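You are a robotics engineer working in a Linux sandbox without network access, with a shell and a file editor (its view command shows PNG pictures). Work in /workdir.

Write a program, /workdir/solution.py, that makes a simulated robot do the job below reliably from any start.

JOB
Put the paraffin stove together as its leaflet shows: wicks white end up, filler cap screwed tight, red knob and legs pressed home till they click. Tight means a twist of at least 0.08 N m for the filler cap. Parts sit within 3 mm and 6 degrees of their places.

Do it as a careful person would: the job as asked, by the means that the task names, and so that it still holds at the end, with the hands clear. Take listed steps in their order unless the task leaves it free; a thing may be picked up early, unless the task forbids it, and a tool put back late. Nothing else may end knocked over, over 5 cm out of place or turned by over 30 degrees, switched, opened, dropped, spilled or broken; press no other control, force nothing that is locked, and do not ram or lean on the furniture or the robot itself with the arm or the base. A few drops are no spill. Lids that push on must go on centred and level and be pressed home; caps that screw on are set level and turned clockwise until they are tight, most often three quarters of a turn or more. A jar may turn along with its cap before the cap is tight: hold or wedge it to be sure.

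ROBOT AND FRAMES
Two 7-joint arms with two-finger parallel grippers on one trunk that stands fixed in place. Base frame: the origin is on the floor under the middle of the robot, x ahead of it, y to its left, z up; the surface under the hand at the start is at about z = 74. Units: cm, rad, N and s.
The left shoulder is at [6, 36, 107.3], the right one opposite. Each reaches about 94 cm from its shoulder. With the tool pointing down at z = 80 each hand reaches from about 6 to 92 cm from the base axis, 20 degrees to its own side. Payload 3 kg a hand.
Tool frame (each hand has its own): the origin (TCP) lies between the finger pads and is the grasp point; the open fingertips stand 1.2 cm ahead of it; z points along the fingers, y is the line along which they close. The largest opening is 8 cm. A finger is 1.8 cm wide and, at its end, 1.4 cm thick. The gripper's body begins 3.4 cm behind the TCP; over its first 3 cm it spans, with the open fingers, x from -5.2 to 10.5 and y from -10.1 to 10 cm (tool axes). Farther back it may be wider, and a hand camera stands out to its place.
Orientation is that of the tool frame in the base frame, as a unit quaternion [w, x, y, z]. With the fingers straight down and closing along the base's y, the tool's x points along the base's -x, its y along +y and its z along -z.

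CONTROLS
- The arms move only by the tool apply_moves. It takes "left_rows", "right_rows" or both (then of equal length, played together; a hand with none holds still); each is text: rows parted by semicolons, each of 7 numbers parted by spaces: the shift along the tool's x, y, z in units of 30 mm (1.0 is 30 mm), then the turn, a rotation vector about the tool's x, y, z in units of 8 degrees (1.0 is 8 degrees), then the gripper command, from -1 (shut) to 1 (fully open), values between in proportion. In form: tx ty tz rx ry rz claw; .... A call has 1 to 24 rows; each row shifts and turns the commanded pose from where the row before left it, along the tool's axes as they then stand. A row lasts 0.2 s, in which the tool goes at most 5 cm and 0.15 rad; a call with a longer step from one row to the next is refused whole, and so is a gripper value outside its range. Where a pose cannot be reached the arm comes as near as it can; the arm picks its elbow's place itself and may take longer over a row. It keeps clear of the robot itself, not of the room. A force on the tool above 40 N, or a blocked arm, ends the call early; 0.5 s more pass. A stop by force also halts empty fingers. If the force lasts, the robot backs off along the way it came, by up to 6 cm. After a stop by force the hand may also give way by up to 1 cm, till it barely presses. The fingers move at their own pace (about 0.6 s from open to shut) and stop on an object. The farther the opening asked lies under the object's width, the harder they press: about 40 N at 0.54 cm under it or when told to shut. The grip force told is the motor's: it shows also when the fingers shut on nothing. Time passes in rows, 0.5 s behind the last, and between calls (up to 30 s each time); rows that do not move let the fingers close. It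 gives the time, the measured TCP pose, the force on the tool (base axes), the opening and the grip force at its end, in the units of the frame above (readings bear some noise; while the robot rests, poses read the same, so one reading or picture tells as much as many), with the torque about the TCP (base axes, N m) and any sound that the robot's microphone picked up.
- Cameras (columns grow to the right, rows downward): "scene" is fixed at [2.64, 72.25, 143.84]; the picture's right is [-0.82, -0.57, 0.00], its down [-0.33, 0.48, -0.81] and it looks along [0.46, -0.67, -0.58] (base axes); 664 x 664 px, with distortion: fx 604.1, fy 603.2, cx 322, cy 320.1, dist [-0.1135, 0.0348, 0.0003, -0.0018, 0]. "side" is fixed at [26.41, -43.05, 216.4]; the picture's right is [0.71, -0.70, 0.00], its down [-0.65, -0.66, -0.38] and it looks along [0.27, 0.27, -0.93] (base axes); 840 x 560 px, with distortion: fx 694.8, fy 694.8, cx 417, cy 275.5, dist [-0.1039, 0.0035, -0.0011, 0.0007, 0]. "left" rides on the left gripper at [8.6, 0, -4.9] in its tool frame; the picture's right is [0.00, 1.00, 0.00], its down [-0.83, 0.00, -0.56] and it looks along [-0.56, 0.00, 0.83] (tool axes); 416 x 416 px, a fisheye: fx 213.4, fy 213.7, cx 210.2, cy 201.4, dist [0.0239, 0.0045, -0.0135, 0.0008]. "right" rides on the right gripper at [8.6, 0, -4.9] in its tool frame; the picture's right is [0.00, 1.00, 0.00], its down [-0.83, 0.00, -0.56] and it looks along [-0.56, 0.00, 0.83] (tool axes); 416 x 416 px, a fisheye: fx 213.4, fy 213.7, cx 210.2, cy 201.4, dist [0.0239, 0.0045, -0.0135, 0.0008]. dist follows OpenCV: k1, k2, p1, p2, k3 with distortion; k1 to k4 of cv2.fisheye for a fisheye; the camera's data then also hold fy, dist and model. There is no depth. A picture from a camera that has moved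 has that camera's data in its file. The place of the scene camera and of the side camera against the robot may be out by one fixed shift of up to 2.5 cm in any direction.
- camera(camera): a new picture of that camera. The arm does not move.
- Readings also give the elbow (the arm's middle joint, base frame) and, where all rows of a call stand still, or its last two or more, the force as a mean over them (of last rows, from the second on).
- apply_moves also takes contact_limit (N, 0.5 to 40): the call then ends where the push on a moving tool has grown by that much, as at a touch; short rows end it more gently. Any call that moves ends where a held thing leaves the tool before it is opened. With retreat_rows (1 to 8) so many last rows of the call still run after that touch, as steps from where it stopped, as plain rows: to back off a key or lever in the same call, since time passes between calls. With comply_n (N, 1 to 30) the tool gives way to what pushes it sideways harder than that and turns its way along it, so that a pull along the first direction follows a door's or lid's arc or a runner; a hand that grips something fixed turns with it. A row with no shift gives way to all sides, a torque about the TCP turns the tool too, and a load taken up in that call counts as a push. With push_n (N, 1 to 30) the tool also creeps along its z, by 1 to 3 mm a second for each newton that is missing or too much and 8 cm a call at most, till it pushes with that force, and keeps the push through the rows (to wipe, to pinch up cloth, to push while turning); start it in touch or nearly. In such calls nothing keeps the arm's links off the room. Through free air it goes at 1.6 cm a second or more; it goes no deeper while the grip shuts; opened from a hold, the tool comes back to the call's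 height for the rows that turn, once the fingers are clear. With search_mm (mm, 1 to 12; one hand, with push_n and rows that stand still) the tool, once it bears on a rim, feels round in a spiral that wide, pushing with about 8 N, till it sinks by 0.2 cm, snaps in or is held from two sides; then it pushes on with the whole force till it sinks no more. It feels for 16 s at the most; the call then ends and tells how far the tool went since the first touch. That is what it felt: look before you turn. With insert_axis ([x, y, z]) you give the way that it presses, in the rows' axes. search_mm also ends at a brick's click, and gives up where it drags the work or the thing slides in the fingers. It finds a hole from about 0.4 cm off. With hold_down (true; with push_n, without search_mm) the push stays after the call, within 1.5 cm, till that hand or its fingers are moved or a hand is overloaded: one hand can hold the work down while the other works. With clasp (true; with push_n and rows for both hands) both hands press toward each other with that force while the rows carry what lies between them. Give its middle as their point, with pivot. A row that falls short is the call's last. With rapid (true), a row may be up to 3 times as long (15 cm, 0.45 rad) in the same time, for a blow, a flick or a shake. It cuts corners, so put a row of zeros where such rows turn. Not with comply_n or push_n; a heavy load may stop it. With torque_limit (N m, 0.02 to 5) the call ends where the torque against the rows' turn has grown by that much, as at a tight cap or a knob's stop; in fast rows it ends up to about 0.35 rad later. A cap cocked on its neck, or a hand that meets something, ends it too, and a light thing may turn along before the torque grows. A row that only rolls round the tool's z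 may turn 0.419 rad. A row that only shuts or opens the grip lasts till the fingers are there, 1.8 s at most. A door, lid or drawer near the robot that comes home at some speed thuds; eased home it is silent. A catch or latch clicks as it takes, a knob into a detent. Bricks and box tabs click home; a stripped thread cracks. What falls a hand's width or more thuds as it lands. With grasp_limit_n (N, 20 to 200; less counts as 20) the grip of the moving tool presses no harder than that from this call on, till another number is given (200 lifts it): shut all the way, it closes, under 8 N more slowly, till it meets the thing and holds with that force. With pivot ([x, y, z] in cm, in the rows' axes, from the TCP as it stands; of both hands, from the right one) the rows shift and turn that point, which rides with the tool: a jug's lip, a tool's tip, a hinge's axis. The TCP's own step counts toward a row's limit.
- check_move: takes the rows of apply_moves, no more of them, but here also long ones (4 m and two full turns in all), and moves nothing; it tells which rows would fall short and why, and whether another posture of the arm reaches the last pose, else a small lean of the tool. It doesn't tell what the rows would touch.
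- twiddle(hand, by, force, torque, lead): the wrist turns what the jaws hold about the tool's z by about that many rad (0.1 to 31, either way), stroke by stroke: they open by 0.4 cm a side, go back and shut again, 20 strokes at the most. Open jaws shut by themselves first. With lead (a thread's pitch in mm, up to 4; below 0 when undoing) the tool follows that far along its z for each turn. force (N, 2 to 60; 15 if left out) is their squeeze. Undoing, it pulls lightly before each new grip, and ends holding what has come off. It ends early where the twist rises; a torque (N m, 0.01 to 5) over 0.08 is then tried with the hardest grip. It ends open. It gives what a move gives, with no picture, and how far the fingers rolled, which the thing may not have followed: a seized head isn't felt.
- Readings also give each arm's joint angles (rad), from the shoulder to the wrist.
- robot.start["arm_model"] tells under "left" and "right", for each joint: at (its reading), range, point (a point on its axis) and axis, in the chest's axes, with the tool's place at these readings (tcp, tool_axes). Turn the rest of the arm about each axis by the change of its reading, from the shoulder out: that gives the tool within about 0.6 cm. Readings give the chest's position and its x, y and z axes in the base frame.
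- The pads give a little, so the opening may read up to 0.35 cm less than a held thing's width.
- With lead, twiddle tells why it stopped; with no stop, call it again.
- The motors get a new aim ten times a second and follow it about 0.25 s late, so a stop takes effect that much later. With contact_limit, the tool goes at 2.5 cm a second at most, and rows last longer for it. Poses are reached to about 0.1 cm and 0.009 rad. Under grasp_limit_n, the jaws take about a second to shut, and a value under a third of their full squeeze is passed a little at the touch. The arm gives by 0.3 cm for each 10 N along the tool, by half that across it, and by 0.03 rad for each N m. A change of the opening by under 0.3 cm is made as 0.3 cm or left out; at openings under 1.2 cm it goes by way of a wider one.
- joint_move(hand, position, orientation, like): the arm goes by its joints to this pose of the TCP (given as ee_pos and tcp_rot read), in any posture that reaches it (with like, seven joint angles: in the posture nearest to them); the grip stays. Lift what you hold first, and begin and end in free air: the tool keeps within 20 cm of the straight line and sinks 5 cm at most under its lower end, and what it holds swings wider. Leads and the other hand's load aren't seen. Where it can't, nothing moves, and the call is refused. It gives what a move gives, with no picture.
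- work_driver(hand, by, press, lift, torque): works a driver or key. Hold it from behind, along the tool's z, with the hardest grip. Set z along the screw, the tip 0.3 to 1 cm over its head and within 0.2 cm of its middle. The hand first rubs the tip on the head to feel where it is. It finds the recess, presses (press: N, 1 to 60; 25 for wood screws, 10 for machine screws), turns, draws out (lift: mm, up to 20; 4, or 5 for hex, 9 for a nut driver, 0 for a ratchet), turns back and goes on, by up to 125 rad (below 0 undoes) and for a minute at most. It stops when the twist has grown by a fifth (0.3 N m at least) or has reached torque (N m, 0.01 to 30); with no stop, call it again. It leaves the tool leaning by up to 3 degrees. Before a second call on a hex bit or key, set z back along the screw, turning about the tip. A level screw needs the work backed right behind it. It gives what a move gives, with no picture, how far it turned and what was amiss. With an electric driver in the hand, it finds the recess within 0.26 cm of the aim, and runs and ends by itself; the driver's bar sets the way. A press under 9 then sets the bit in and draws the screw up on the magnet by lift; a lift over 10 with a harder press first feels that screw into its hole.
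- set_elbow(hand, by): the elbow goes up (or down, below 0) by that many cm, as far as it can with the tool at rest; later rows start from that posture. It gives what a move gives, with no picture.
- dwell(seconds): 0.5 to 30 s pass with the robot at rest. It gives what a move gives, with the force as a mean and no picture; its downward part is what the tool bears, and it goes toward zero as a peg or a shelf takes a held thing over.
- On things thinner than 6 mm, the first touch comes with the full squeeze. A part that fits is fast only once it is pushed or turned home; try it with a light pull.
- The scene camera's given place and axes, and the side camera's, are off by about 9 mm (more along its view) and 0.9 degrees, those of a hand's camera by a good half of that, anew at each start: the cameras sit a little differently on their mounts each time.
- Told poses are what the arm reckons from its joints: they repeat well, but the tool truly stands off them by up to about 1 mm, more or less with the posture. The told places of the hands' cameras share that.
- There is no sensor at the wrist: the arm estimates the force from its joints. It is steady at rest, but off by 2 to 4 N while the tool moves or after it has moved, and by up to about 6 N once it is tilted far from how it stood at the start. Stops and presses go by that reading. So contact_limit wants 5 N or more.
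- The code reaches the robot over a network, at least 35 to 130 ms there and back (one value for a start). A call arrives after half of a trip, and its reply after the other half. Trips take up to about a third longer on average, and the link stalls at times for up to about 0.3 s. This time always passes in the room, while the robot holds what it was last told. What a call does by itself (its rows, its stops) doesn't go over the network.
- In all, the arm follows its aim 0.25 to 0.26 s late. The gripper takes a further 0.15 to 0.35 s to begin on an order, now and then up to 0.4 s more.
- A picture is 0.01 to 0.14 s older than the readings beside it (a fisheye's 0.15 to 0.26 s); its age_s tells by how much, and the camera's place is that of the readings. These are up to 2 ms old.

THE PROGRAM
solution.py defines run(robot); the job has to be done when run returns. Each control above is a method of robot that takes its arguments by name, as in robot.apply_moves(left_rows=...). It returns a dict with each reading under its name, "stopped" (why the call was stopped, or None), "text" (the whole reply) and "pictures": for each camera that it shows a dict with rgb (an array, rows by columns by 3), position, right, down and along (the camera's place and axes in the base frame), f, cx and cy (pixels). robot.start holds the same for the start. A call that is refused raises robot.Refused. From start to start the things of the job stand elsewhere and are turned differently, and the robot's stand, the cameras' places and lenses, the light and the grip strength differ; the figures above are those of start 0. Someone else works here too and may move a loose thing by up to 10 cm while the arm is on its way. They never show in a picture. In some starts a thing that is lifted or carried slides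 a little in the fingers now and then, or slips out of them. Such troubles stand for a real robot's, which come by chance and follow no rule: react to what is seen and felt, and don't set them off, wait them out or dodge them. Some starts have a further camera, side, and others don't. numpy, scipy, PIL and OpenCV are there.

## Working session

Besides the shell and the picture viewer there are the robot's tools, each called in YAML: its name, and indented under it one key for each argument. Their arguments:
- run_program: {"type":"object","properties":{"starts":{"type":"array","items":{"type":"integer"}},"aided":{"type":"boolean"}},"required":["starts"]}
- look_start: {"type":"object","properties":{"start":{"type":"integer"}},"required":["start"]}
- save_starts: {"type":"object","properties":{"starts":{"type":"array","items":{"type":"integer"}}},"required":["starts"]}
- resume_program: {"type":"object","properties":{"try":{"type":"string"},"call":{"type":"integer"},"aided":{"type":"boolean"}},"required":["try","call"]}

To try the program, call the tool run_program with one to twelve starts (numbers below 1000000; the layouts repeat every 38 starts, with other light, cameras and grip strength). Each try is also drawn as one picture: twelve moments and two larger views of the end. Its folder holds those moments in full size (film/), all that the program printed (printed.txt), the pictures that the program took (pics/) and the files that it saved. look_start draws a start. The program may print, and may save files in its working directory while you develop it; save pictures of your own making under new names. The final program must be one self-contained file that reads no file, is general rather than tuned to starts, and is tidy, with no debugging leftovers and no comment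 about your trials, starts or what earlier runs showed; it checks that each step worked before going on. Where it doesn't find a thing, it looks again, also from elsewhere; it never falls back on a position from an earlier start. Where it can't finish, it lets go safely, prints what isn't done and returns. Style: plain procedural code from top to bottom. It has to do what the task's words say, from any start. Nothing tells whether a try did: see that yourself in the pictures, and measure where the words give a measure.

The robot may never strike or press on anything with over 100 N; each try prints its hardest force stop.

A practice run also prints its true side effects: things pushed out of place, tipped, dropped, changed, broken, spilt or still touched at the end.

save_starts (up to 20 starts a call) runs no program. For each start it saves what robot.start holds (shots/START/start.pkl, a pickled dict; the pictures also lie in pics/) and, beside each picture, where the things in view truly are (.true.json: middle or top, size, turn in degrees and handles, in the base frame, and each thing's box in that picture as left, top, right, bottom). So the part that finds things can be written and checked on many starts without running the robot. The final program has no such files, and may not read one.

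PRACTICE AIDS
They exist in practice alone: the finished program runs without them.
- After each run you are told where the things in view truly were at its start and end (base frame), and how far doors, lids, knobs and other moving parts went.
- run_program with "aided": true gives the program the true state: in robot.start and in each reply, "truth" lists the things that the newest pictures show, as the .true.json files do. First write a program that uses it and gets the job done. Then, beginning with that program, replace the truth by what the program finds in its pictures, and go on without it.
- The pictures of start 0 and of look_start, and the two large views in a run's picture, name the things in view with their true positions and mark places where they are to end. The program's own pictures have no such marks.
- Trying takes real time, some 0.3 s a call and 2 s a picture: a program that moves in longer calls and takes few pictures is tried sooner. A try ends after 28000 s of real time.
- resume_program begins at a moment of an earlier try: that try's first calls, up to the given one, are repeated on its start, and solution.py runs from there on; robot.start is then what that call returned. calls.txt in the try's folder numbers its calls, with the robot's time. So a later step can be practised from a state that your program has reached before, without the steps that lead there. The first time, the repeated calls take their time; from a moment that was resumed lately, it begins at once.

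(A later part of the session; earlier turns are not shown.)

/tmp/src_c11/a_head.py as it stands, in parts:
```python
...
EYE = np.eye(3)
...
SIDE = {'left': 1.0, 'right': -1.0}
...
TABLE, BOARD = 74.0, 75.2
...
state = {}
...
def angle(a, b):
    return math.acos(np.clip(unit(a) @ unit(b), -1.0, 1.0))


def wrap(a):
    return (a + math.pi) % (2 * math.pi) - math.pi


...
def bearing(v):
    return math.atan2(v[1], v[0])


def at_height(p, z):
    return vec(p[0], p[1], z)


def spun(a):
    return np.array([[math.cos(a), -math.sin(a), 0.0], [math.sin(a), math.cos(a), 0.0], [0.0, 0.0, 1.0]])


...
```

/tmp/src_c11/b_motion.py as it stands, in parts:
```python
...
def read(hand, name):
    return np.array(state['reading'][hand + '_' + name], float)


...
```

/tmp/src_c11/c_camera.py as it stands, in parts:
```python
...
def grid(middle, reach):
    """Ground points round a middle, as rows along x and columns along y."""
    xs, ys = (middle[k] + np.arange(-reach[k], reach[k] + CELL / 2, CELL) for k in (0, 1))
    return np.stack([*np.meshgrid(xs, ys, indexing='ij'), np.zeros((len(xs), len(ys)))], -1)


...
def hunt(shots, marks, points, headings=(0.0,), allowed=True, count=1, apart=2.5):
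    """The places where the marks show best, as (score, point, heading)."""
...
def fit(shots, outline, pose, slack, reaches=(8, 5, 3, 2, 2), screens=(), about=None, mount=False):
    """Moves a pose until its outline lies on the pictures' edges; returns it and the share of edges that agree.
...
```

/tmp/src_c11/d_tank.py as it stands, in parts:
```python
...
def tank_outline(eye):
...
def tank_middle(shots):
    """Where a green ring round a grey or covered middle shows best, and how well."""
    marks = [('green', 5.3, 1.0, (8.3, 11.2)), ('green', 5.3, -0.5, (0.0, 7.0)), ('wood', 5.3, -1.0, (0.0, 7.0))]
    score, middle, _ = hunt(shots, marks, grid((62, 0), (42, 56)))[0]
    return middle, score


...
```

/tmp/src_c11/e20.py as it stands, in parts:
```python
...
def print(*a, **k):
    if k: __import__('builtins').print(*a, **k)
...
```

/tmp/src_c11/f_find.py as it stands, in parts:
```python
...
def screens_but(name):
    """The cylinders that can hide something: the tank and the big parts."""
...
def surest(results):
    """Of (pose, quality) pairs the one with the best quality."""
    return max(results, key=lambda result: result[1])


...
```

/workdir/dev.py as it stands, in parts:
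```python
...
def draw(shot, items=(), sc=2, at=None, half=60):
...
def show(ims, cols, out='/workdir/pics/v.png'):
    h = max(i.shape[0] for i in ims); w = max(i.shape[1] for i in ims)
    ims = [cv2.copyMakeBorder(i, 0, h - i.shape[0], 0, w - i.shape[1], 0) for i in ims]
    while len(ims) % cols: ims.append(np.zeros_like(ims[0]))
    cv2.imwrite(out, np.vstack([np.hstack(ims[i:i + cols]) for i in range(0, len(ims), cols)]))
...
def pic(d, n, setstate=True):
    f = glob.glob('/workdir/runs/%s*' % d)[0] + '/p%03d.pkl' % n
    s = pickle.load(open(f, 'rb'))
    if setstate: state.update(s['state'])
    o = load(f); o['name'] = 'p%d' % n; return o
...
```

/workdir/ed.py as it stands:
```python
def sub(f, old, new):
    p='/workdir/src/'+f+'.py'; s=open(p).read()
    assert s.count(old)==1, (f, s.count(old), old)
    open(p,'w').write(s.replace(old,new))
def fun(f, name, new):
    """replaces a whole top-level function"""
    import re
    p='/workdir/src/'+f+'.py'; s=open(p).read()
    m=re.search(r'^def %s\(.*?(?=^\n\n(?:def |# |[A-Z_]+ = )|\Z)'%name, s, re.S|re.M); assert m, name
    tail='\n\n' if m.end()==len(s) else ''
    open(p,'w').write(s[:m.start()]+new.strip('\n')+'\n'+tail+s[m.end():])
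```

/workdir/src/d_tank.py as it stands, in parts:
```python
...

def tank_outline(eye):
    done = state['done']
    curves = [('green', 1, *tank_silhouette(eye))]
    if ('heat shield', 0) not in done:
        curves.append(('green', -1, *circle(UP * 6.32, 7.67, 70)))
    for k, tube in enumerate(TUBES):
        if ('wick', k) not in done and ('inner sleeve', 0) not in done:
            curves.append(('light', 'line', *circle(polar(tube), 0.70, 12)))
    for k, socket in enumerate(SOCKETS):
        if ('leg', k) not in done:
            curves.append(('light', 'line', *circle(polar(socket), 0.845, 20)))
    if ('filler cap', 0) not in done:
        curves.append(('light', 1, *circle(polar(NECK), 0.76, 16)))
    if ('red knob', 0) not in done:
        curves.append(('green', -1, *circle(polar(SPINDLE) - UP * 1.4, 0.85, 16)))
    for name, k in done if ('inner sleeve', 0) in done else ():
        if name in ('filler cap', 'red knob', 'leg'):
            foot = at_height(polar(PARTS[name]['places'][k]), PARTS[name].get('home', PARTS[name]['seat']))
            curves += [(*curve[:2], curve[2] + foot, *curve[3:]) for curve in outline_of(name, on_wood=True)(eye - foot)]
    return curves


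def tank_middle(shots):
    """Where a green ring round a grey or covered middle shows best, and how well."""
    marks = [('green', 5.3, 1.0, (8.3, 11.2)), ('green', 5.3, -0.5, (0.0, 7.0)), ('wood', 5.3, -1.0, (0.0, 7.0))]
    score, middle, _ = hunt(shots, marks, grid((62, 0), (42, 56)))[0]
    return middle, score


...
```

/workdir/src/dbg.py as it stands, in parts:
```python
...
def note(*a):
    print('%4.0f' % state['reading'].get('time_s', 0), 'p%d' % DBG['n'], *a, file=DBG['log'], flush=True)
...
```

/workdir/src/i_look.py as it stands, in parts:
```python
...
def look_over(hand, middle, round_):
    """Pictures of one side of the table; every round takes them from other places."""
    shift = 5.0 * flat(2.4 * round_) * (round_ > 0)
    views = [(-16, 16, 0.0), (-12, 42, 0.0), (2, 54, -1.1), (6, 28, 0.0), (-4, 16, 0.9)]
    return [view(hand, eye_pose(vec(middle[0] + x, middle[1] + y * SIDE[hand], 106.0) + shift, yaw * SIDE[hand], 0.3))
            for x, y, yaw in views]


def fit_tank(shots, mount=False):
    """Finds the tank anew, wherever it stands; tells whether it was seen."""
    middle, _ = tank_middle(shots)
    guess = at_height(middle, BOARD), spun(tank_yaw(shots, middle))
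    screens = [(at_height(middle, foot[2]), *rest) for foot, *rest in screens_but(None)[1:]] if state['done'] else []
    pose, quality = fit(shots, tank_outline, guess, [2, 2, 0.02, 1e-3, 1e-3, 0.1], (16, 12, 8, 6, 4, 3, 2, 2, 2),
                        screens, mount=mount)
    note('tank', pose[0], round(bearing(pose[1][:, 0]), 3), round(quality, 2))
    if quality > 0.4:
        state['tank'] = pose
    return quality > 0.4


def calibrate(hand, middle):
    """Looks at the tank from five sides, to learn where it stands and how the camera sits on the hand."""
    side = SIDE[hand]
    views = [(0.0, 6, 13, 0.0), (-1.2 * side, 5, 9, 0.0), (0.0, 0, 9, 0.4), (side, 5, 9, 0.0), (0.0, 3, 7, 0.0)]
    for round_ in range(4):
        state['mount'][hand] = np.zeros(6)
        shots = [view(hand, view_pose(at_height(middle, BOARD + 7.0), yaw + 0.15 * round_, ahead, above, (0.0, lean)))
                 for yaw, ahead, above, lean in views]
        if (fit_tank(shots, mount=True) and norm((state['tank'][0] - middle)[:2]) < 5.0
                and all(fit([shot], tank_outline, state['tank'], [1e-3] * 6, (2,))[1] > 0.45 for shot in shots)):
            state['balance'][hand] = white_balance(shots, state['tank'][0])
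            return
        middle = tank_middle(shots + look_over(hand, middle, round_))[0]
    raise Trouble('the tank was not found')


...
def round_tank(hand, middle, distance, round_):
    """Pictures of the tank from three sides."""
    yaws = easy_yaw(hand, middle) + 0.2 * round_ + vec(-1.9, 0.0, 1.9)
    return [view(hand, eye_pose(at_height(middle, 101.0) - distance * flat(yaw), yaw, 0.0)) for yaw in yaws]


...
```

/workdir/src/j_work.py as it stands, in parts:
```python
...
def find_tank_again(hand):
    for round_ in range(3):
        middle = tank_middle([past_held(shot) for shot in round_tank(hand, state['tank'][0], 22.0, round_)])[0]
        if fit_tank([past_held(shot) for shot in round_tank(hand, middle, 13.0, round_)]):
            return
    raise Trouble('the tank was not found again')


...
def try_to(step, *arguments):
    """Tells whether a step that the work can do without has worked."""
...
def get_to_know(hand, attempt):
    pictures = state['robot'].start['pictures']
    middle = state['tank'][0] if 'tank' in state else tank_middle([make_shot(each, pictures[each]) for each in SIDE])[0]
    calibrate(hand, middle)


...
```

```bash
cd /workdir; cp -r src /tmp/src_c12; cat > /tmp/p2.py <<'E'
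exec(open('/workdir/ed.py').read())
sub('d_tank',"""def tank_outline(eye):
    done = state['done']
""","""def tank_outline(eye, fittings=False):
    \"\"\"What can still be seen of the tank; the parts on its rim count once its middle is covered, or with fittings.\"\"\"
    done = state['done']
""")
sub('d_tank',"for name, k in done if ('inner sleeve', 0) in done else ():","for name, k in done if fittings or ('inner sleeve', 0) in done else ():")
fun('d_tank','tank_yaw','''def turn_tank(shots, foot, screens):
    """Tries the tank's outline all the way round; returns the pose that fits best."""
    fits = [fit(shots, lambda eye: tank_outline(eye, True), (foot, spun(yaw)), [0.1, 0.1, 0.02, 1e-3, 1e-3, 0.05], (6, 3), screens)
            for yaw in np.radians(np.arange(0, 360, 6))]
    note('yaws', round(surest(fits)[1], 2), round(max(q for p, q in fits if angle(p[1][:, 0], surest(fits)[0][1][:, 0]) > 0.2), 2))
    return surest(fits)[0]
''')
fun('i_look','fit_tank','''def fit_tank(shots, mount=False):
    """Finds the tank anew, wherever it stands and however it is turned; tells whether it was seen."""
    middle, slack = tank_middle(shots), [2, 2, 0.02, 1e-3, 1e-3, 0.1]
    screens = [(at_height(middle, foot[2]), *rest) for foot, *rest in screens_but(None)[1:]] if state['done'] else []
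    rough = fit(shots, tank_outline, (at_height(middle, BOARD), EYE), slack, (16, 12, 8, 6, 4, 3), screens, mount=mount)[0]
    pose, quality = fit(shots, tank_outline, turn_tank(shots, rough[0], screens), slack, (8, 6, 4, 3, 2, 2, 2), screens, mount=mount)
    note('tank', pose[0], round(bearing(pose[1][:, 0]), 3), round(quality, 2))
    if quality > 0.4:
        state['tank'] = pose
    return quality > 0.4
''')
sub('d_tank','''    """Where a green ring round a grey or covered middle shows best, and how well."""''','''    """Where a green ring round a grey or covered middle shows best."""''')
sub('d_tank','''    score, middle, _ = hunt(shots, marks, grid((62, 0), (42, 56)))[0]
    return middle, score
''','''    return hunt(shots, marks, grid((62, 0), (42, 56)))[0][1]
''')
sub('i_look',"tank_middle(shots + look_over(hand, middle, round_))[0]","tank_middle(shots + look_over(hand, middle, round_))")
sub('j_work',"round_tank(hand, state['tank'][0], 22.0, round_)])[0]","round_tank(hand, state['tank'][0], 22.0, round_)])")
sub('j_work',"for each in SIDE])[0]\n    calibrate","for each in SIDE])\n    calibrate")
E
python3 /tmp/p2.py; grep -n "tank_middle" src/[a-z]_*.py; grep -n "def screens_but" -A22 src/*.py; cat src/e21.py; cat build.sh
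```

```text
src/d_tank.py:37:def tank_middle(shots):
src/i_look.py:18:    middle, slack = tank_middle(shots), [2, 2, 0.02, 1e-3, 1e-3, 0.1]
src/i_look.py:40:        middle = tank_middle(shots + look_over(hand, middle, round_))
src/j_work.py:163:        middle = tank_middle([past_held(shot) for shot in round_tank(hand, state['tank'][0], 22.0, round_)])
src/j_work.py:476:    middle = state['tank'][0] if 'tank' in state else tank_middle([make_shot(each, pictures[each]) for each in SIDE])
src/f_find.py:69:def screens_but(name):
src/f_find.py-70-    """The cylinders that can hide something: the tank and the big parts."""
src/f_find.py-71-    screens = [(state['tank'][0], UP, 11.3, 5.3)]
src/f_find.py-72-    for other in ('inner sleeve', 'outer sleeve', 'heat shield'):
src/f_find.py-73-        if other != name and (other, 0) in state['done']:
src/f_find.py-74-            screens.append((seat_of((other, 0)), UP, PARTS[other]['radius'] + 0.1, PARTS[other]['height']))
src/f_find.py-75-    return screens
src/f_find.py-76-
src/f_find.py-77-
src/f_find.py-78-def surest(results):
src/f_find.py-79-    """Of (pose, quality) pairs the one with the best quality."""
src/f_find.py-80-    return max(results, key=lambda result: result[1])
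src/f_find.py-81-
src/f_find.py-82-
src/f_find.py-83-def fit_resting(shots, name, pose):
src/f_find.py-84-    """Fits a part that rests as the first guess does; a pose in which it could not stay counts for less."""
src/f_find.py-85-    radius, height = PARTS[name]['radius'], PARTS[name]['height']
src/f_find.py-86-    pose, quality = fit_part(shots, name, pose, LEVEL)
src/f_find.py-87-    slanting = 0.03 < tilt_of(pose) < 1.0
src/f_find.py-88-    for _ in range(2 * slanting):
src/f_find.py-89-        pose = across_edge(name, middle_of(name, pose), height / 2, bearing(pose[1][:, 0]))
src/f_find.py-90-        pose, quality = fit_part(shots, name, pose, LEVEL, (4, 3, 2, 2))
src/f_find.py-91-    over, hull = past_edge(middle_of(name, pose))[0], placed(pose, hull_of(name))

_grips_for = grips_for
def grips_for(name, source, target):
    grips = _grips_for(name, source, target)
    if name in SQUAT + RACKED or tilt_of(source) > 1.0 or (name, 0) in STEEP:
        return grips
    return [g if abs(g[3]) > 0.6 else (g[0] + 30, *g[1:]) for g in sorted(grips, key=lambda g: abs(g[3]) < 0.6)]
STEEP = set()
_put_down = put_down
def put_down(hand, pose, resting):
    STEEP.add((state['held'][0], 0)); _put_down(hand, pose, resting)
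#!/bin/bash
# build.sh [extra files in src]  -> solution.py
cd /workdir; cat src/[a-z]_*.py > solution.py; for f in "$@"; do cat src/$f.py >> solution.py; done; python3 -m py_compile solution.py
```

```bash
cd /workdir; cat > src/e22.py <<'E'

_checkpoint = checkpoint
def checkpoint():
    _checkpoint()
    if len(state['done']) in (1, 2, 5, 9, 10, 11, 12, 13, 14, 15, 16):
        before = state['tank']
        ok = try_to(find_tank_again, state['hand'])
        note('AGAIN', len(state['done']), ok, state['tank'][0] - before[0], round(math.degrees(wrap(bearing(state['tank'][1][:, 0]) - bearing(before[1][:, 0]))), 1))
        state['tank'] = before
E
./build.sh dbg e22
```

```text
(no output)
```

run_program:
  starts: [2054,2031,2019,1007]
  aided: true

```text
start 2054: the program ran to its end; ended at 1841 s after 885 calls; force stops 0; side effects: none; picture: runs/062_start2054/film.png
truly, at the start (base frame, cm): stove tank middle [60.4, 6.3, 79.1], turned -90.0 degrees; wick middle [51.5, -11.3, 77.5], turned -90.0 degrees; wick middle [51.6, -15.3, 77.5], turned -90.0 degrees; wick middle [51.6, -19.3, 77.5], turned -90.0 degrees; wick middle [51.6, -23.3, 77.5], turned -90.0 degrees; wick middle [56.5, -11.3, 77.5], turned -90.0 degrees; wick middle [56.6, -15.3, 77.5], turned -90.0 degrees; wick middle [56.6, -19.3, 77.5], turned -90.0 degrees; heat shield middle [75.7, -33.7, 79.8], turned -55.0 degrees; wick middle [56.6, -23.3, 77.5], turned -90.0 degrees; inner flame sleeve middle [53.2, -41.9, 76.8], turned -174.0 degrees; outer flame sleeve middle [80.4, -3.1, 79.3], turned -9.0 degrees; pan support middle [66.0, 46.0, 76.6], turned -80.0 degrees; stove leg middle [51.7, 39.7, 81.5], turned -90.0 degrees; stove leg middle [51.7,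 34.2, 81.5], turned -90.0 degrees; filler cap middle [53.9, 25.4, 76.1], turned -70.0 degrees
truly, at the end (base frame, cm): stove tank middle [60.4, 6.3, 79.1], turned -90.0 degrees; wick middle [58.9, 9.9, 83.9], turned -127.0 degrees; wick middle [56.8, 7.7, 83.9], turned -71.0 degrees; wick middle [56.9, 4.8, 83.9], turned -74.0 degrees; wick middle [58.9, 2.6, 83.9], turned -9.0 degrees; wick middle [61.9, 9.9, 83.9], turned -82.0 degrees; wick middle [64.0, 7.8, 83.9], turned -70.0 degrees; wick middle [64.0, 4.8, 83.9], turned -71.0 degrees; heat shield middle [60.4, 6.3, 86.3], turned -20.0 degrees; wick middle [61.9, 2.7, 83.9], turned -69.0 degrees; inner flame sleeve middle [60.5, 6.3, 85.9], turned 171.0 degrees; outer flame sleeve middle [60.5, 6.3, 85.7], turned -30.0 degrees; pan support middle [60.4, 6.3, 92.9], turned -90.0 degrees; stove leg middle [51.2, 6.2, 86.7], turned -52.0 degrees; stove leg middle [65.0, 14.2, 86.7], turned -147.0 degrees; filler cap middle [53.9, -1.6, 81.4], turned 175.0 degrees
Trying again: the filler cap is not where it was
The stove is put together.

start 2031: the program ran to its end; ended at 1795 s after 829 calls; force stops 0; side effects: none; picture: runs/062_start2031/film.png
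truly, at the start (base frame, cm): stove tank middle [74.2, -7.5, 79.1], turned 90.0 degrees; wick middle [57.9, -26.8, 77.5], turned -89.0 degrees; wick middle [58.0, -30.8, 77.5], turned -89.0 degrees; wick middle [58.0, -34.8, 77.5], turned -89.0 degrees; wick middle [58.1, -38.8, 77.5], turned -89.0 degrees; wick middle [62.9, -26.7, 77.5], turned -89.0 degrees; wick middle [63.0, -30.7, 77.5], turned -89.0 degrees; wick middle [63.0, -34.7, 77.5], turned -89.0 degrees; heat shield middle [78.1, -50.3, 79.9], turned 98.0 degrees; wick middle [63.1, -38.7, 77.5], turned -89.0 degrees; inner flame sleeve middle [69.8, -34.2, 79.5], turned 34.0 degrees; outer flame sleeve middle [84.5, -31.1, 79.3], turned -57.0 degrees; pan support middle [77.0, 22.9, 76.6], turned -178.0 degrees; stove leg middle [57.5, 24.2, 81.5], turned -89.0 degrees; stove leg middle [57.6, 18.7, 81.5], turned -89.0 degrees; filler cap middle [57.9, 14.7, 76.1], turned 23.0 degrees
truly, at the end (base frame, cm): stove tank middle [71.9, -4.8, 79.1], turned 101.0 degrees; wick middle [69.7, -1.6, 83.9], turned -58.0 degrees; wick middle [68.1, -4.1, 83.9], turned -55.0 degrees; wick middle [68.7, -7.0, 83.9], turned -62.0 degrees; wick middle [71.1, -8.7, 83.9], turned -123.0 degrees; wick middle [72.6, -1.0, 83.9], turned -99.0 degrees; wick middle [75.1, -2.7, 83.9], turned -66.0 degrees; wick middle [75.7, -5.6, 83.9], turned -68.0 degrees; heat shield middle [71.8, -4.9, 86.3], turned 120.0 degrees; wick middle [74.0, -8.1, 83.9], turned -96.0 degrees; inner flame sleeve middle [71.9, -4.9, 85.9], turned 39.0 degrees; outer flame sleeve middle [71.9, -4.9, 85.7], turned -48.0 degrees; pan support middle [71.9, -4.8, 92.9], turned 101.0 degrees; stove leg middle [80.9, -3.1, 86.7], turned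 -165.0 degrees; stove leg middle [65.8, 2.1, 86.7], turned -80.0 degrees; filler cap middle [76.8, 4.1, 81.4], turned -94.0 degrees
The stove is put together.

start 2019: the program ran to its end; ended at 1735 s after 826 calls; force stops 0; side effects: none; picture: runs/062_start2019/film.png
truly, at the start (base frame, cm): stove tank middle [69.4, -0.6, 79.1], turned 176.0 degrees; wick middle [46.7, -17.0, 77.5], turned -95.0 degrees; wick middle [46.3, -21.0, 77.5], turned -95.0 degrees; wick middle [46.0, -25.0, 77.5], turned -95.0 degrees; wick middle [45.6, -29.0, 77.5], turned -95.0 degrees; wick middle [51.7, -17.5, 77.5], turned -95.0 degrees; wick middle [51.3, -21.5, 77.5], turned -95.0 degrees; wick middle [50.9, -25.5, 77.5], turned -95.0 degrees; heat shield middle [64.3, -42.2, 80.0], turned 22.0 degrees; wick middle [50.6, -29.5, 77.5], turned -95.0 degrees; inner flame sleeve middle [49.7, -36.2, 79.5], turned -113.0 degrees; outer flame sleeve middle [64.0, -23.0, 79.3], turned 22.0 degrees; pan support middle [76.1, 30.6, 76.6], turned 52.0 degrees; stove leg middle [52.0, 33.7, 81.5], turned -95.0 degrees; stove leg middle [51.5, 28.2, 81.5], turned -95.0 degrees; filler cap middle [53.1, 24.0, 76.1], turned -85.0 degrees
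truly, at the end (base frame, cm): stove tank middle [69.6, -0.6, 79.1], turned 175.0 degrees; wick middle [73.3, 0.6, 83.9], turned -73.0 degrees; wick middle [73.0, -2.4, 83.9], turned -85.0 degrees; wick middle [65.9, -1.7, 83.9], turned -72.0 degrees; wick middle [67.8, -4.0, 83.9], turned -35.0 degrees; wick middle [71.4, 2.9, 83.9], turned -98.0 degrees; wick middle [68.5, 3.2, 83.9], turned -98.0 degrees; wick middle [66.1, 1.3, 83.9], turned -61.0 degrees; heat shield middle [69.6, -0.6, 86.3], turned 44.0 degrees; wick middle [70.7, -4.3, 83.9], turned 21.0 degrees; inner flame sleeve middle [69.7, -0.6, 85.9], turned -56.0 degrees; outer flame sleeve middle [69.6, -0.6, 85.7], turned 27.0 degrees; pan support middle [69.6, -0.6, 92.9], turned 55.0 degrees; stove leg middle [77.1, -5.9, 86.7], turned -41.0 degrees; stove leg middle [70.4, 8.6, 86.7], turned -122.0 degrees; filler cap middle [62.4, 6.7, 81.3], turned -103.0 degrees
The stove is put together.

start 1007: the program ran to its end; ended at 1644 s after 794 calls; force stops 0; side effects: none; picture: runs/062_start1007/film.png
truly, at the start (base frame, cm): stove tank middle [52.6, 1.9, 79.1], turned -91.0 degrees; wick middle [43.4, -15.5, 77.5], turned -91.0 degrees; wick middle [43.4, -19.5, 77.5], turned -91.0 degrees; wick middle [43.3, -23.5, 77.5], turned -91.0 degrees; wick middle [43.3, -27.5, 77.5], turned -91.0 degrees; wick middle [48.4, -15.6, 77.5], turned -91.0 degrees; wick middle [48.4, -19.6, 77.5], turned -91.0 degrees; wick middle [48.3, -23.6, 77.5], turned -91.0 degrees; heat shield middle [65.0, -35.8, 80.0], turned 74.0 degrees; wick middle [48.3, -27.6, 77.5], turned -91.0 degrees; inner flame sleeve middle [47.9, -48.1, 76.8], turned 178.0 degrees; outer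 flame sleeve middle [65.9, -16.8, 79.3], turned -91.0 degrees; pan support middle [65.0, 32.1, 76.6], turned 30.0 degrees; stove leg middle [44.5, 35.5, 81.5], turned -91.0 degrees; stove leg middle [44.4, 30.0, 81.5], turned -91.0 degrees; filler cap middle [45.3, 46.6, 74.9], turned 180.0 degrees
truly, at the end (base frame, cm): stove tank middle [52.5, 1.9, 79.1], turned -91.0 degrees; wick middle [51.1, 5.5, 83.9], turned -59.0 degrees; wick middle [49.0, 3.5, 83.9], turned -84.0 degrees; wick middle [48.9, 0.5, 83.9], turned -71.0 degrees; wick middle [51.0, -1.7, 83.9], turned -25.0 degrees; wick middle [54.1, 5.4, 83.9], turned -71.0 degrees; wick middle [56.2, 3.3, 83.9], turned -66.0 degrees; wick middle [56.1, 0.3, 83.9], turned -66.0 degrees; heat shield middle [52.5, 1.9, 86.3], turned 103.0 degrees; wick middle [53.9, -1.8, 83.9], turned -44.0 degrees; inner flame sleeve middle [52.6, 1.8, 85.9], turned -112.0 degrees; outer flame sleeve middle [52.6, 1.8, 85.7], turned -73.0 degrees; pan support middle [52.5, 1.9, 92.9], turned 29.0 degrees; stove leg middle [43.3, 2.1, 86.7], turned -50.0 degrees; stove leg middle [57.3, 9.8, 86.7], turned -152.0 degrees; filler cap middle [45.8, -5.8, 81.3], turned -56.0 degrees
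The stove is put together.
```

```bash
cd /workdir; for s in 2054 2031 2019 1007; do echo == $s; grep -B2 "AGAIN" runs/062_start$s/log.txt | grep -v "^--" | cut -c1-110 | paste - - - | sed 's/  */ /g' | cut -c1-200; grep "yaws [0-9.]* [0-9.]*$" runs/062_start$s/log.txt | head -2; done; grep -B6 -A3 TROUBLE runs/062_start2054/log.txt | cut -c1-220
```

```text
== 2054
 534 p67 yaws 0.75 0.52	 534 p67 tank [60.42 6.25 75.18] -1.564 0.8	 534 p67 AGAIN 1 True [-0.03 -0.08 -0.02] -0.0
 722 p85 yaws 0.75 0.48	 722 p85 tank [60.42 6.25 75.19] -1.564 0.78	 722 p85 AGAIN 2 True [-0.06 -0.09 -0.04] -0.0
 888 p106 yaws 0.78 0.5	 888 p106 tank [60.45 6.23 75.2 ] -1.564 0.79	 888 p106 AGAIN 5 True [-0. -0.02 0.02] -0.2
1099 p132 yaws 0.76 0.54	1099 p132 tank [60.42 6.23 75.21] -1.563 0.79	1099 p132 AGAIN 9 True [0.04 0.03 0.03] -0.3
1185 p143 yaws 0.69 0.45	1185 p143 tank [60.43 6.25 75.21] -1.563 0.69	1185 p143 AGAIN 10 True [-0.01 -0.05 -0.01] 0.0
1314 p159 yaws 0.79 0.54	1314 p159 tank [60.44 6.24 75.22] -1.564 0.8	1314 p159 AGAIN 11 True [ 0.03 -0.03 0.05] 0.0
1403 p173 yaws 0.75 0.55	1403 p173 tank [60.43 6.22 75.21] -1.565 0.76	1403 p173 AGAIN 12 True [-0.01 -0.06 -0.02] -0.2
1494 p187 yaws 0.72 0.54	1494 p187 tank [60.45 6.26 75.22] -1.564 0.74	1494 p187 AGAIN 13 True [ 0.03 -0.01 0.01] -0.1
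1587 p198 yaws 0.69 0.33	1587 p198 tank [60.41 6.3 75.2 ] -1.562 0.7	1587 p198 AGAIN 14 True [ 0. 0.01 -0.02] -0.3
1675 p209 yaws 0.62 0.33	1675 p209 tank [60.41 6.29 75.19] -1.564 0.62	1675 p209 AGAIN 15 True [ 0.01 -0. -0.05] 0.1
1768 p220 yaws 0.56 0.48	1768 p220 tank [60.46 6.29 75.2 ] -1.561 0.55	1768 p220 AGAIN 16 True [-0.01 0.02 0.01] 0.3
  23 p5 yaws 0.81 0.64
  54 p10 yaws 0.8 0.61
== 2031
 526 p49 yaws 0.77 0.53	 526 p49 tank [71.83 -4.92 75.18] 1.757 0.79	 526 p49 AGAIN 1 True [ 0. -0. -0.02] -0.1
 647 p63 yaws 0.76 0.5	 647 p63 tank [71.91 -4.88 75.12] 1.763 0.77	 647 p63 AGAIN 2 True [ 0.01 0.07 -0.07] 0.1
 813 p84 yaws 0.74 0.46	 813 p84 tank [71.89 -4.87 75.13] 1.762 0.76	 813 p84 AGAIN 5 True [ 0.04 -0.01 -0.03] -0.0
1031 p110 yaws 0.69 0.48	1031 p110 tank [71.89 -4.85 75.13] 1.764 0.71	1031 p110 AGAIN 9 True [ 0.03 -0.01 -0.04] 0.2
1112 p121 yaws 0.71 0.51	1112 p121 tank [71.88 -4.88 75.13] 1.764 0.72	1112 p121 AGAIN 10 True [ 0.01 -0. -0.04] 0.1
1209 p135 yaws 0.71 0.52	1209 p135 tank [71.89 -4.88 75.13] 1.763 0.72	1209 p135 AGAIN 11 True [ 0. 0.01 -0.03] -0.0
1306 p149 yaws 0.69 0.47	1306 p149 tank [71.9 -4.9 75.16] 1.764 0.7	1306 p149 AGAIN 12 True [ 0. -0.03 -0.02] 0.1
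1403 p163 yaws 0.71 0.4	1403 p163 tank [71.92 -4.87 75.19] 1.762 0.73	1403 p163 AGAIN 13 True [-0.01 0.03 0.01] -0.1
1501 p174 yaws 0.6 0.31	1501 p174 tank [71.88 -4.94 75.21] 1.76 0.61	1501 p174 AGAIN 14 True [-0.01 -0.11 0.03] 0.4
1609 p185 yaws 0.6 0.28	1609 p185 tank [71.92 -4.9 75.2 ] 1.766 0.61	1609 p185 AGAIN 15 True [ 0.01 0.01 -0.01] -0.1
1721 p196 yaws 0.57 0.43	1721 p196 tank [71.89 -4.95 75.21] 1.759 0.57	1721 p196 AGAIN 16 True [ 0.04 -0.03 0.01] -0.4
  24 p5 yaws 0.75 0.56
  56 p10 yaws 0.79 0.61
== 2019
 366 p39 yaws 0.7 0.48	 366 p39 tank [69.39 -0.57 75.15] 3.078 0.74	 366 p39 AGAIN 1 True [ 0.02 -0.13 -0.08] 0.1
 582 p59 yaws 0.69 0.43	 582 p59 tank [69.66 -0.53 75.16] 3.05 0.71	 582 p59 AGAIN 2 True [-0. -0.04 -0.02] -0.1
 765 p80 yaws 0.65 0.41	 765 p80 tank [69.64 -0.54 75.17] 3.051 0.67	 765 p80 AGAIN 5 True [-0.02 -0.06 -0.02] -0.1
1003 p106 yaws 0.73 0.44	1003 p106 tank [69.5 -0.48 75.13] 3.054 0.71	1003 p106 AGAIN 9 True [ 0.01 0. -0.03] -0.1
1091 p117 yaws 0.64 0.44	1091 p117 tank [69.66 -0.55 75.18] 3.05 0.64	1091 p117 AGAIN 10 True [-0.01 -0.07 -0.03] -0.2
1187 p131 yaws 0.72 0.42	1187 p131 tank [69.49 -0.47 75.14] 3.054 0.72	1187 p131 AGAIN 11 True [ 0.01 0.01 -0.01] -0.1
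1281 p145 yaws 0.7 0.46	1281 p145 tank [69.51 -0.45 75.16] 3.055 0.71	1281 p145 AGAIN 12 True [ 0. 0.05 -0.03] -0.0
1374 p159 yaws 0.6 0.4	1374 p159 tank [69.51 -0.43 75.19] 3.054 0.63	1374 p159 AGAIN 13 True [-0. 0.08 -0. ] -0.1
1473 p170 yaws 0.66 0.3	1473 p170 tank [69.68 -0.58 75.21] 3.056 0.66	1473 p170 AGAIN 14 True [-0.01 -0.1 -0.03] 0.4
1572 p181 yaws 0.58 0.31	1572 p181 tank [69.7 -0.58 75.22] 3.058 0.59	1572 p181 AGAIN 15 True [-0.1 -0.02 0.03] 0.3
1662 p192 yaws 0.6 0.37	1662 p192 tank [69.73 -0.58 75.21] 3.058 0.61	1662 p192 AGAIN 16 True [ 0.07 -0.1 0.03] -0.0
  23 p5 yaws 0.81 0.63
  54 p10 yaws 0.8 0.65
== 1007
 376 p39 yaws 0.8 0.54	 376 p39 tank [52.43 1.87 75.24] -1.592 0.82	 376 p39 AGAIN 1 True [-0.06 0.02 0.02] 0.1
 488 p53 yaws 0.74 0.48	 488 p53 tank [52.48 1.84 75.13] -1.589 0.78	 488 p53 AGAIN 2 True [ 0.02 0.02 -0.03] 0.1
 666 p74 yaws 0.78 0.49	 666 p74 tank [52.44 1.88 75.22] -1.594 0.81	 666 p74 AGAIN 5 True [-0. -0.02 0.03] 0.0
 885 p100 yaws 0.71 0.51	 885 p100 tank [52.47 1.86 75.15] -1.59 0.77	 885 p100 AGAIN 9 True [-0.01 0.01 -0.03] 0.1
 972 p111 yaws 0.76 0.52	 972 p111 tank [52.43 1.9 75.22] -1.595 0.77	 972 p111 AGAIN 10 True [-0.01 0.02 0.02] -0.1
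1104 p128 yaws 0.71 0.51	1104 p128 tank [52.47 1.85 75.16] -1.591 0.73	1104 p128 AGAIN 11 True [0.06 0.03 0. ] 0.1
1195 p142 yaws 0.71 0.52	1195 p142 tank [52.47 1.85 75.16] -1.589 0.71	1195 p142 AGAIN 12 True [ 0.02 -0. -0.03] 0.2
1290 p156 yaws 0.66 0.46	1290 p156 tank [52.5 1.85 75.18] -1.59 0.66	1290 p156 AGAIN 13 True [-0.01 0.01 0.02] 0.1
1385 p167 yaws 0.7 0.32	1385 p167 tank [52.45 1.91 75.23] -1.592 0.71	1385 p167 AGAIN 14 True [ 0.03 -0.05 -0.03] -0.3
1475 p178 yaws 0.63 0.34	1475 p178 tank [52.44 1.91 75.22] -1.593 0.62	1475 p178 AGAIN 15 True [0.02 0.02 0.01] 0.3
1570 p189 yaws 0.61 0.49	1570 p189 tank [52.48 1.91 75.21] -1.596 0.61	1570 p189 AGAIN 16 True [-0.01 0.01 0. ] -0.2
  23 p5 yaws 0.89 0.7
  55 p10 yaws 0.84 0.68
  99 p20 stock leg [51.71, 34.16, 75.2] t0.00 q0.71 s1.81; [82.36, -7.55, 74.0] t0.00 q0.28 s1.08;
  99 p20 stock pan support [65.98, 45.99, 75.19] t0.00 q0.78 s0.55;
  99 p20 checkpoint 0
 131 p23 stock filler cap [53.87, 25.42, 75.2] t0.00 q0.56 s0.92;
 131 p23 PLAN ('filler cap', 0) left cost 0.84 src [53.87 25.42 75.2 ] tilt 0.00 grip [0.   0.   1.45] lean 0.00 yaws -0.77 -1.91 stretch 41.4 52.3
 144 p24 pick filler cap [54.08 25.61 75.2 ] shift [0.22 0.19 0.  ] 0.01
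 144 p24 TROUBLE (('filler cap', 0),) the filler cap is not where it was 
 152 p24 unwind [-0.68 -0.73  0.02  2.35  0.01  1.52 -0.67] [ 31.96  55.96 122.01] None None
 155 p24 unwind [ 0.62 -0.35  0.01  2.11  0.01  1.38 -1.79] [ 42.14  -9.15 120.02] None None
 165 p27 tank [60.42  6.21 75.19] shift [ 0.    0.02 -0.02] -0.0036 0.51
```

```bash
cd /workdir; sed -n '/TROUBLE/,$p' runs/062_start2054/log.txt | sed -n 4,34p | cut -c1-190; cat > /tmp/v3.py <<'E'
exec(open('/workdir/dev.py').read())
ims=[]
for n in (21,22,23,24):
    s=pic('062_start2054',n)
    ims.append(draw(s,sc=0.9))
    print(n,[t['centre'] for t in s['truth'] if 'cap' in t['name']])
show(ims,4)
E
python3 /tmp/v3.py
```

```text
 165 p27 tank [60.42  6.21 75.19] shift [ 0.    0.02 -0.02] -0.0036 0.51
 165 p27 home [0.01 0.26 0.33] 0.002 0.24 0.0
 165 p27   spy end [([57.6, 33.3, 76.1], 0)] thought  [([60.4, 6.3, 79.1], -90.0)]
 170 p28 tank [60.41  6.24 75.19] shift [-0.    0.03  0.  ] 0.0008 0.57
 170 p28 home [0.07 0.12 0.55] 0.0 0.16 0.0
 170 p28   spy end [([57.6, 33.3, 76.1], 0)] thought  [([60.4, 6.3, 79.1], -90.0)]
 176 p29 tank [60.41  6.23 75.18] shift [-0.01 -0.01 -0.01] -0.0003 0.57
 176 p29 home [0.09 0.12 0.54] 0.001 0.16 0.0
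 176 p29   spy end [([57.6, 33.3, 76.1], 0)] thought  [([60.4, 6.3, 79.1], -90.0)]
 176 p29 NOTE stray [0.09 0.12 0.54] 0.001 [0.16, 0.16, 0.14]
 201 p34 unwind [-0.68 -0.72  0.02  2.35  0.01  1.52 -0.66] [ 31.99 -56.01 121.97] None None
 204 p34 unwind [ 0.23 -0.35  0.01  2.11  0.    1.38  0.24] [ 49.66  25.01 120.04] None None
 220 p39 tank [60.42  6.21 75.2 ] shift [ 0.01 -0.02  0.02] 0.0033 0.81
 220 p39 stock filler cap [57.65, 33.31, 75.2] t0.00 q0.58 s0.96; [54.29, 25.77, 75.2] t0.00 q0.04 s0.67;
 220 p39 stock red knob [46.56, 35.66, 74.75] t0.61 q0.74 s0.99;
 220 p39 stock wick [51.59, -15.34, 75.2] t0.00 q0.66 s1.00; [90.04, -33.74, 74.0] t0.00 q0.20 s0.58;
 220 p39 stock inner sleeve [52.81, -37.64, 76.82] t1.57 q0.60 s0.35; [84.14, -36.42, 74.0] t0.00 q0.19 s0.50;
 220 p39 stock outer sleeve [80.37, -3.07, 75.22] t0.00 q0.86 s0.57;
 220 p39 stock heat shield [75.45, -33.16, 75.27] t0.15 q0.70 s0.64; [82.25, -50.43, 74.0] t0.00 q0.07 s0.36;
 220 p39 stock leg [51.63, 39.68, 75.2] t0.00 q0.76 s1.58; [62.28, 37.05, 75.2] t0.00 q0.29 s1.16;
 220 p39 stock pan support [65.98, 45.97, 75.19] t0.00 q0.77 s0.57;
 279 p48 tank [60.42  6.23 75.18] shift [ 0.    0.02 -0.03] -0.0008 0.78
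 302 p51 stock filler cap [57.64, 33.28, 75.2] t0.00 q0.49 s0.91;
 302 p51 PLAN ('filler cap', 0) left cost 2.33 src [57.64 33.28 75.2 ] tilt 0.00 grip [0.   0.   1.45] lean 0.00 yaws 0.26 -1.91 stretch 44.1 52.3
 315 p52 pick filler cap [57.6  33.28 75.2 ] shift [-0.04  0.   -0.  ] 0.79
 322 p52 grip 2.89
 334 p54 held [ 0.01  0.01 -0.04] [-0.   -0.03 -0.  ] 0.86
 334 p54 tank [60.46  6.29 75.21] shift [0.04 0.06 0.03] 0.0022 0.79
 339 p54   spy over [([53.9, -1.5, 83.0], 2)] thought [53.96 -1.53 83.  ] [([60.4, 6.3, 79.1], -90.0)]
 341 p54 touch [-0.08  0.    0.05]
 350 p56 tank [60.41  6.32 75.19] shift [-0.04  0.03 -0.02] -0.0017 0.73
21 [[53.9, 25.4, 76.1]]
22 [[53.9, 25.4, 76.1]]
23 [[53.9, 25.4, 76.1]]
24 [[57.6, 33.3, 76.1]]
```

View /workdir/pics/v.png

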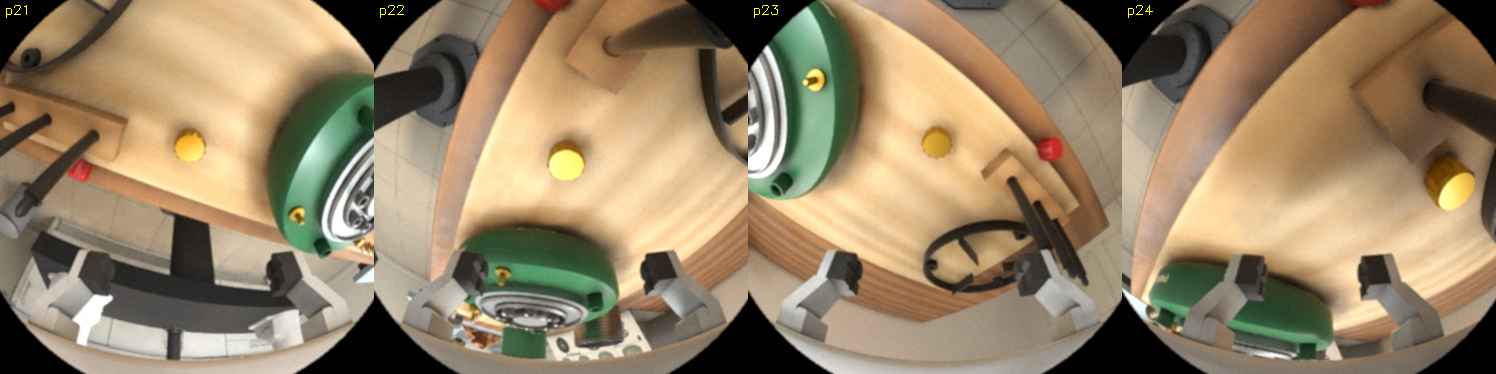

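```bash
cd /workdir; python3 final.py; cp solution.py /tmp/final_063.py; diff /tmp/final_060.py solution.py; ls resume.txt 2>/dev/null
```

```text
unused top ['run'] twice set()
unused local get_to_know {'attempt'}
unused local prepare {'attempt'}
2216 lines; long: [(592, 131), (1553, 133)]
561c561,562
< def tank_outline(eye):
---
> def tank_outline(eye, fittings=False):
>     """What can still be seen of the tank; the parts on its rim count once its middle is covered, or with fittings."""
576c577
<     for name, k in done if ('inner sleeve', 0) in done else ():
---
>     for name, k in done if fittings or ('inner sleeve', 0) in done else ():
584c585
<     """Where a green ring round a grey or covered middle shows best, and how well."""
---
>     """Where a green ring round a grey or covered middle shows best."""
586,587c587
<     score, middle, _ = hunt(shots, marks, grid((62, 0), (42, 56)))[0]
<     return middle, score
---
>     return hunt(shots, marks, grid((62, 0), (42, 56)))[0][1]
590,600c590,594
< def tank_yaw(shots, middle):
<     """The yaw that puts the neck and the spindle on the spots that are neither green nor grey."""
<     ring = circle(at_height(middle, BOARD + 5.7), 1.0, 360)[2]
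<     profile = np.zeros(360)
<     for shot in shots:
<         spots = ramp(tint(shot, 'green'), 0.05, -0.05) * np.maximum(ramp(tint(shot, 'brass'), 0.0, 0.3), layer(shot, 'red'))
<         for radius in (9.8, 10.2, 10.6):
<             profile += sample(spots * shot['clear'], project(shot, at_height(middle, BOARD + 5.7) + radius * ring))
<     profile = sum(np.roll(profile, k) for k in range(-4, 5))
<     score = np.sqrt(np.roll(profile, -int(NECK[1]))) + np.sqrt(np.roll(profile, -int(SPINDLE[1])))
<     return math.radians(np.argmax(score) + 0.5)
---
> def turn_tank(shots, foot, screens):
>     """Tries the tank's outline all the way round; returns the pose that fits best."""
>     fits = [fit(shots, lambda eye: tank_outline(eye, True), (foot, spun(yaw)), [0.1, 0.1, 0.02, 1e-3, 1e-3, 0.05], (6, 3), screens)
>             for yaw in np.radians(np.arange(0, 360, 6))]
>     return surest(fits)[0]
1555,1557c1549,1550
<     """Finds the tank anew, wherever it stands; tells whether it was seen."""
<     middle, _ = tank_middle(shots)
<     guess = at_height(middle, BOARD), spun(tank_yaw(shots, middle))
---
>     """Finds the tank anew, wherever it stands and however it is turned; tells whether it was seen."""
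>     middle, slack = tank_middle(shots), [2, 2, 0.02, 1e-3, 1e-3, 0.1]
1559,1560c1552,1553
<     pose, quality = fit(shots, tank_outline, guess, [2, 2, 0.02, 1e-3, 1e-3, 0.1], (16, 12, 8, 6, 4, 3, 2, 2, 2),
<                         screens, mount=mount)
---
>     rough = fit(shots, tank_outline, (at_height(middle, BOARD), EYE), slack, (16, 12, 8, 6, 4, 3), screens, mount=mount)[0]
>     pose, quality = fit(shots, tank_outline, turn_tank(shots, rough[0], screens), slack, (8, 6, 4, 3, 2, 2, 2), screens, mount=mount)
1578c1571
<         middle = tank_middle(shots + look_over(hand, middle, round_))[0]
---
>         middle = tank_middle(shots + look_over(hand, middle, round_))
1863c1856
<         middle = tank_middle([past_held(shot) for shot in round_tank(hand, state['tank'][0], 22.0, round_)])[0]
---
>         middle = tank_middle([past_held(shot) for shot in round_tank(hand, state['tank'][0], 22.0, round_)])
2164c2157
<     middle = state['tank'][0] if 'tank' in state else tank_middle([make_shot(each, pictures[each]) for each in SIDE])[0]
---
>     middle = state['tank'][0] if 'tank' in state else tank_middle([make_shot(each, pictures[each]) for each in SIDE])
```

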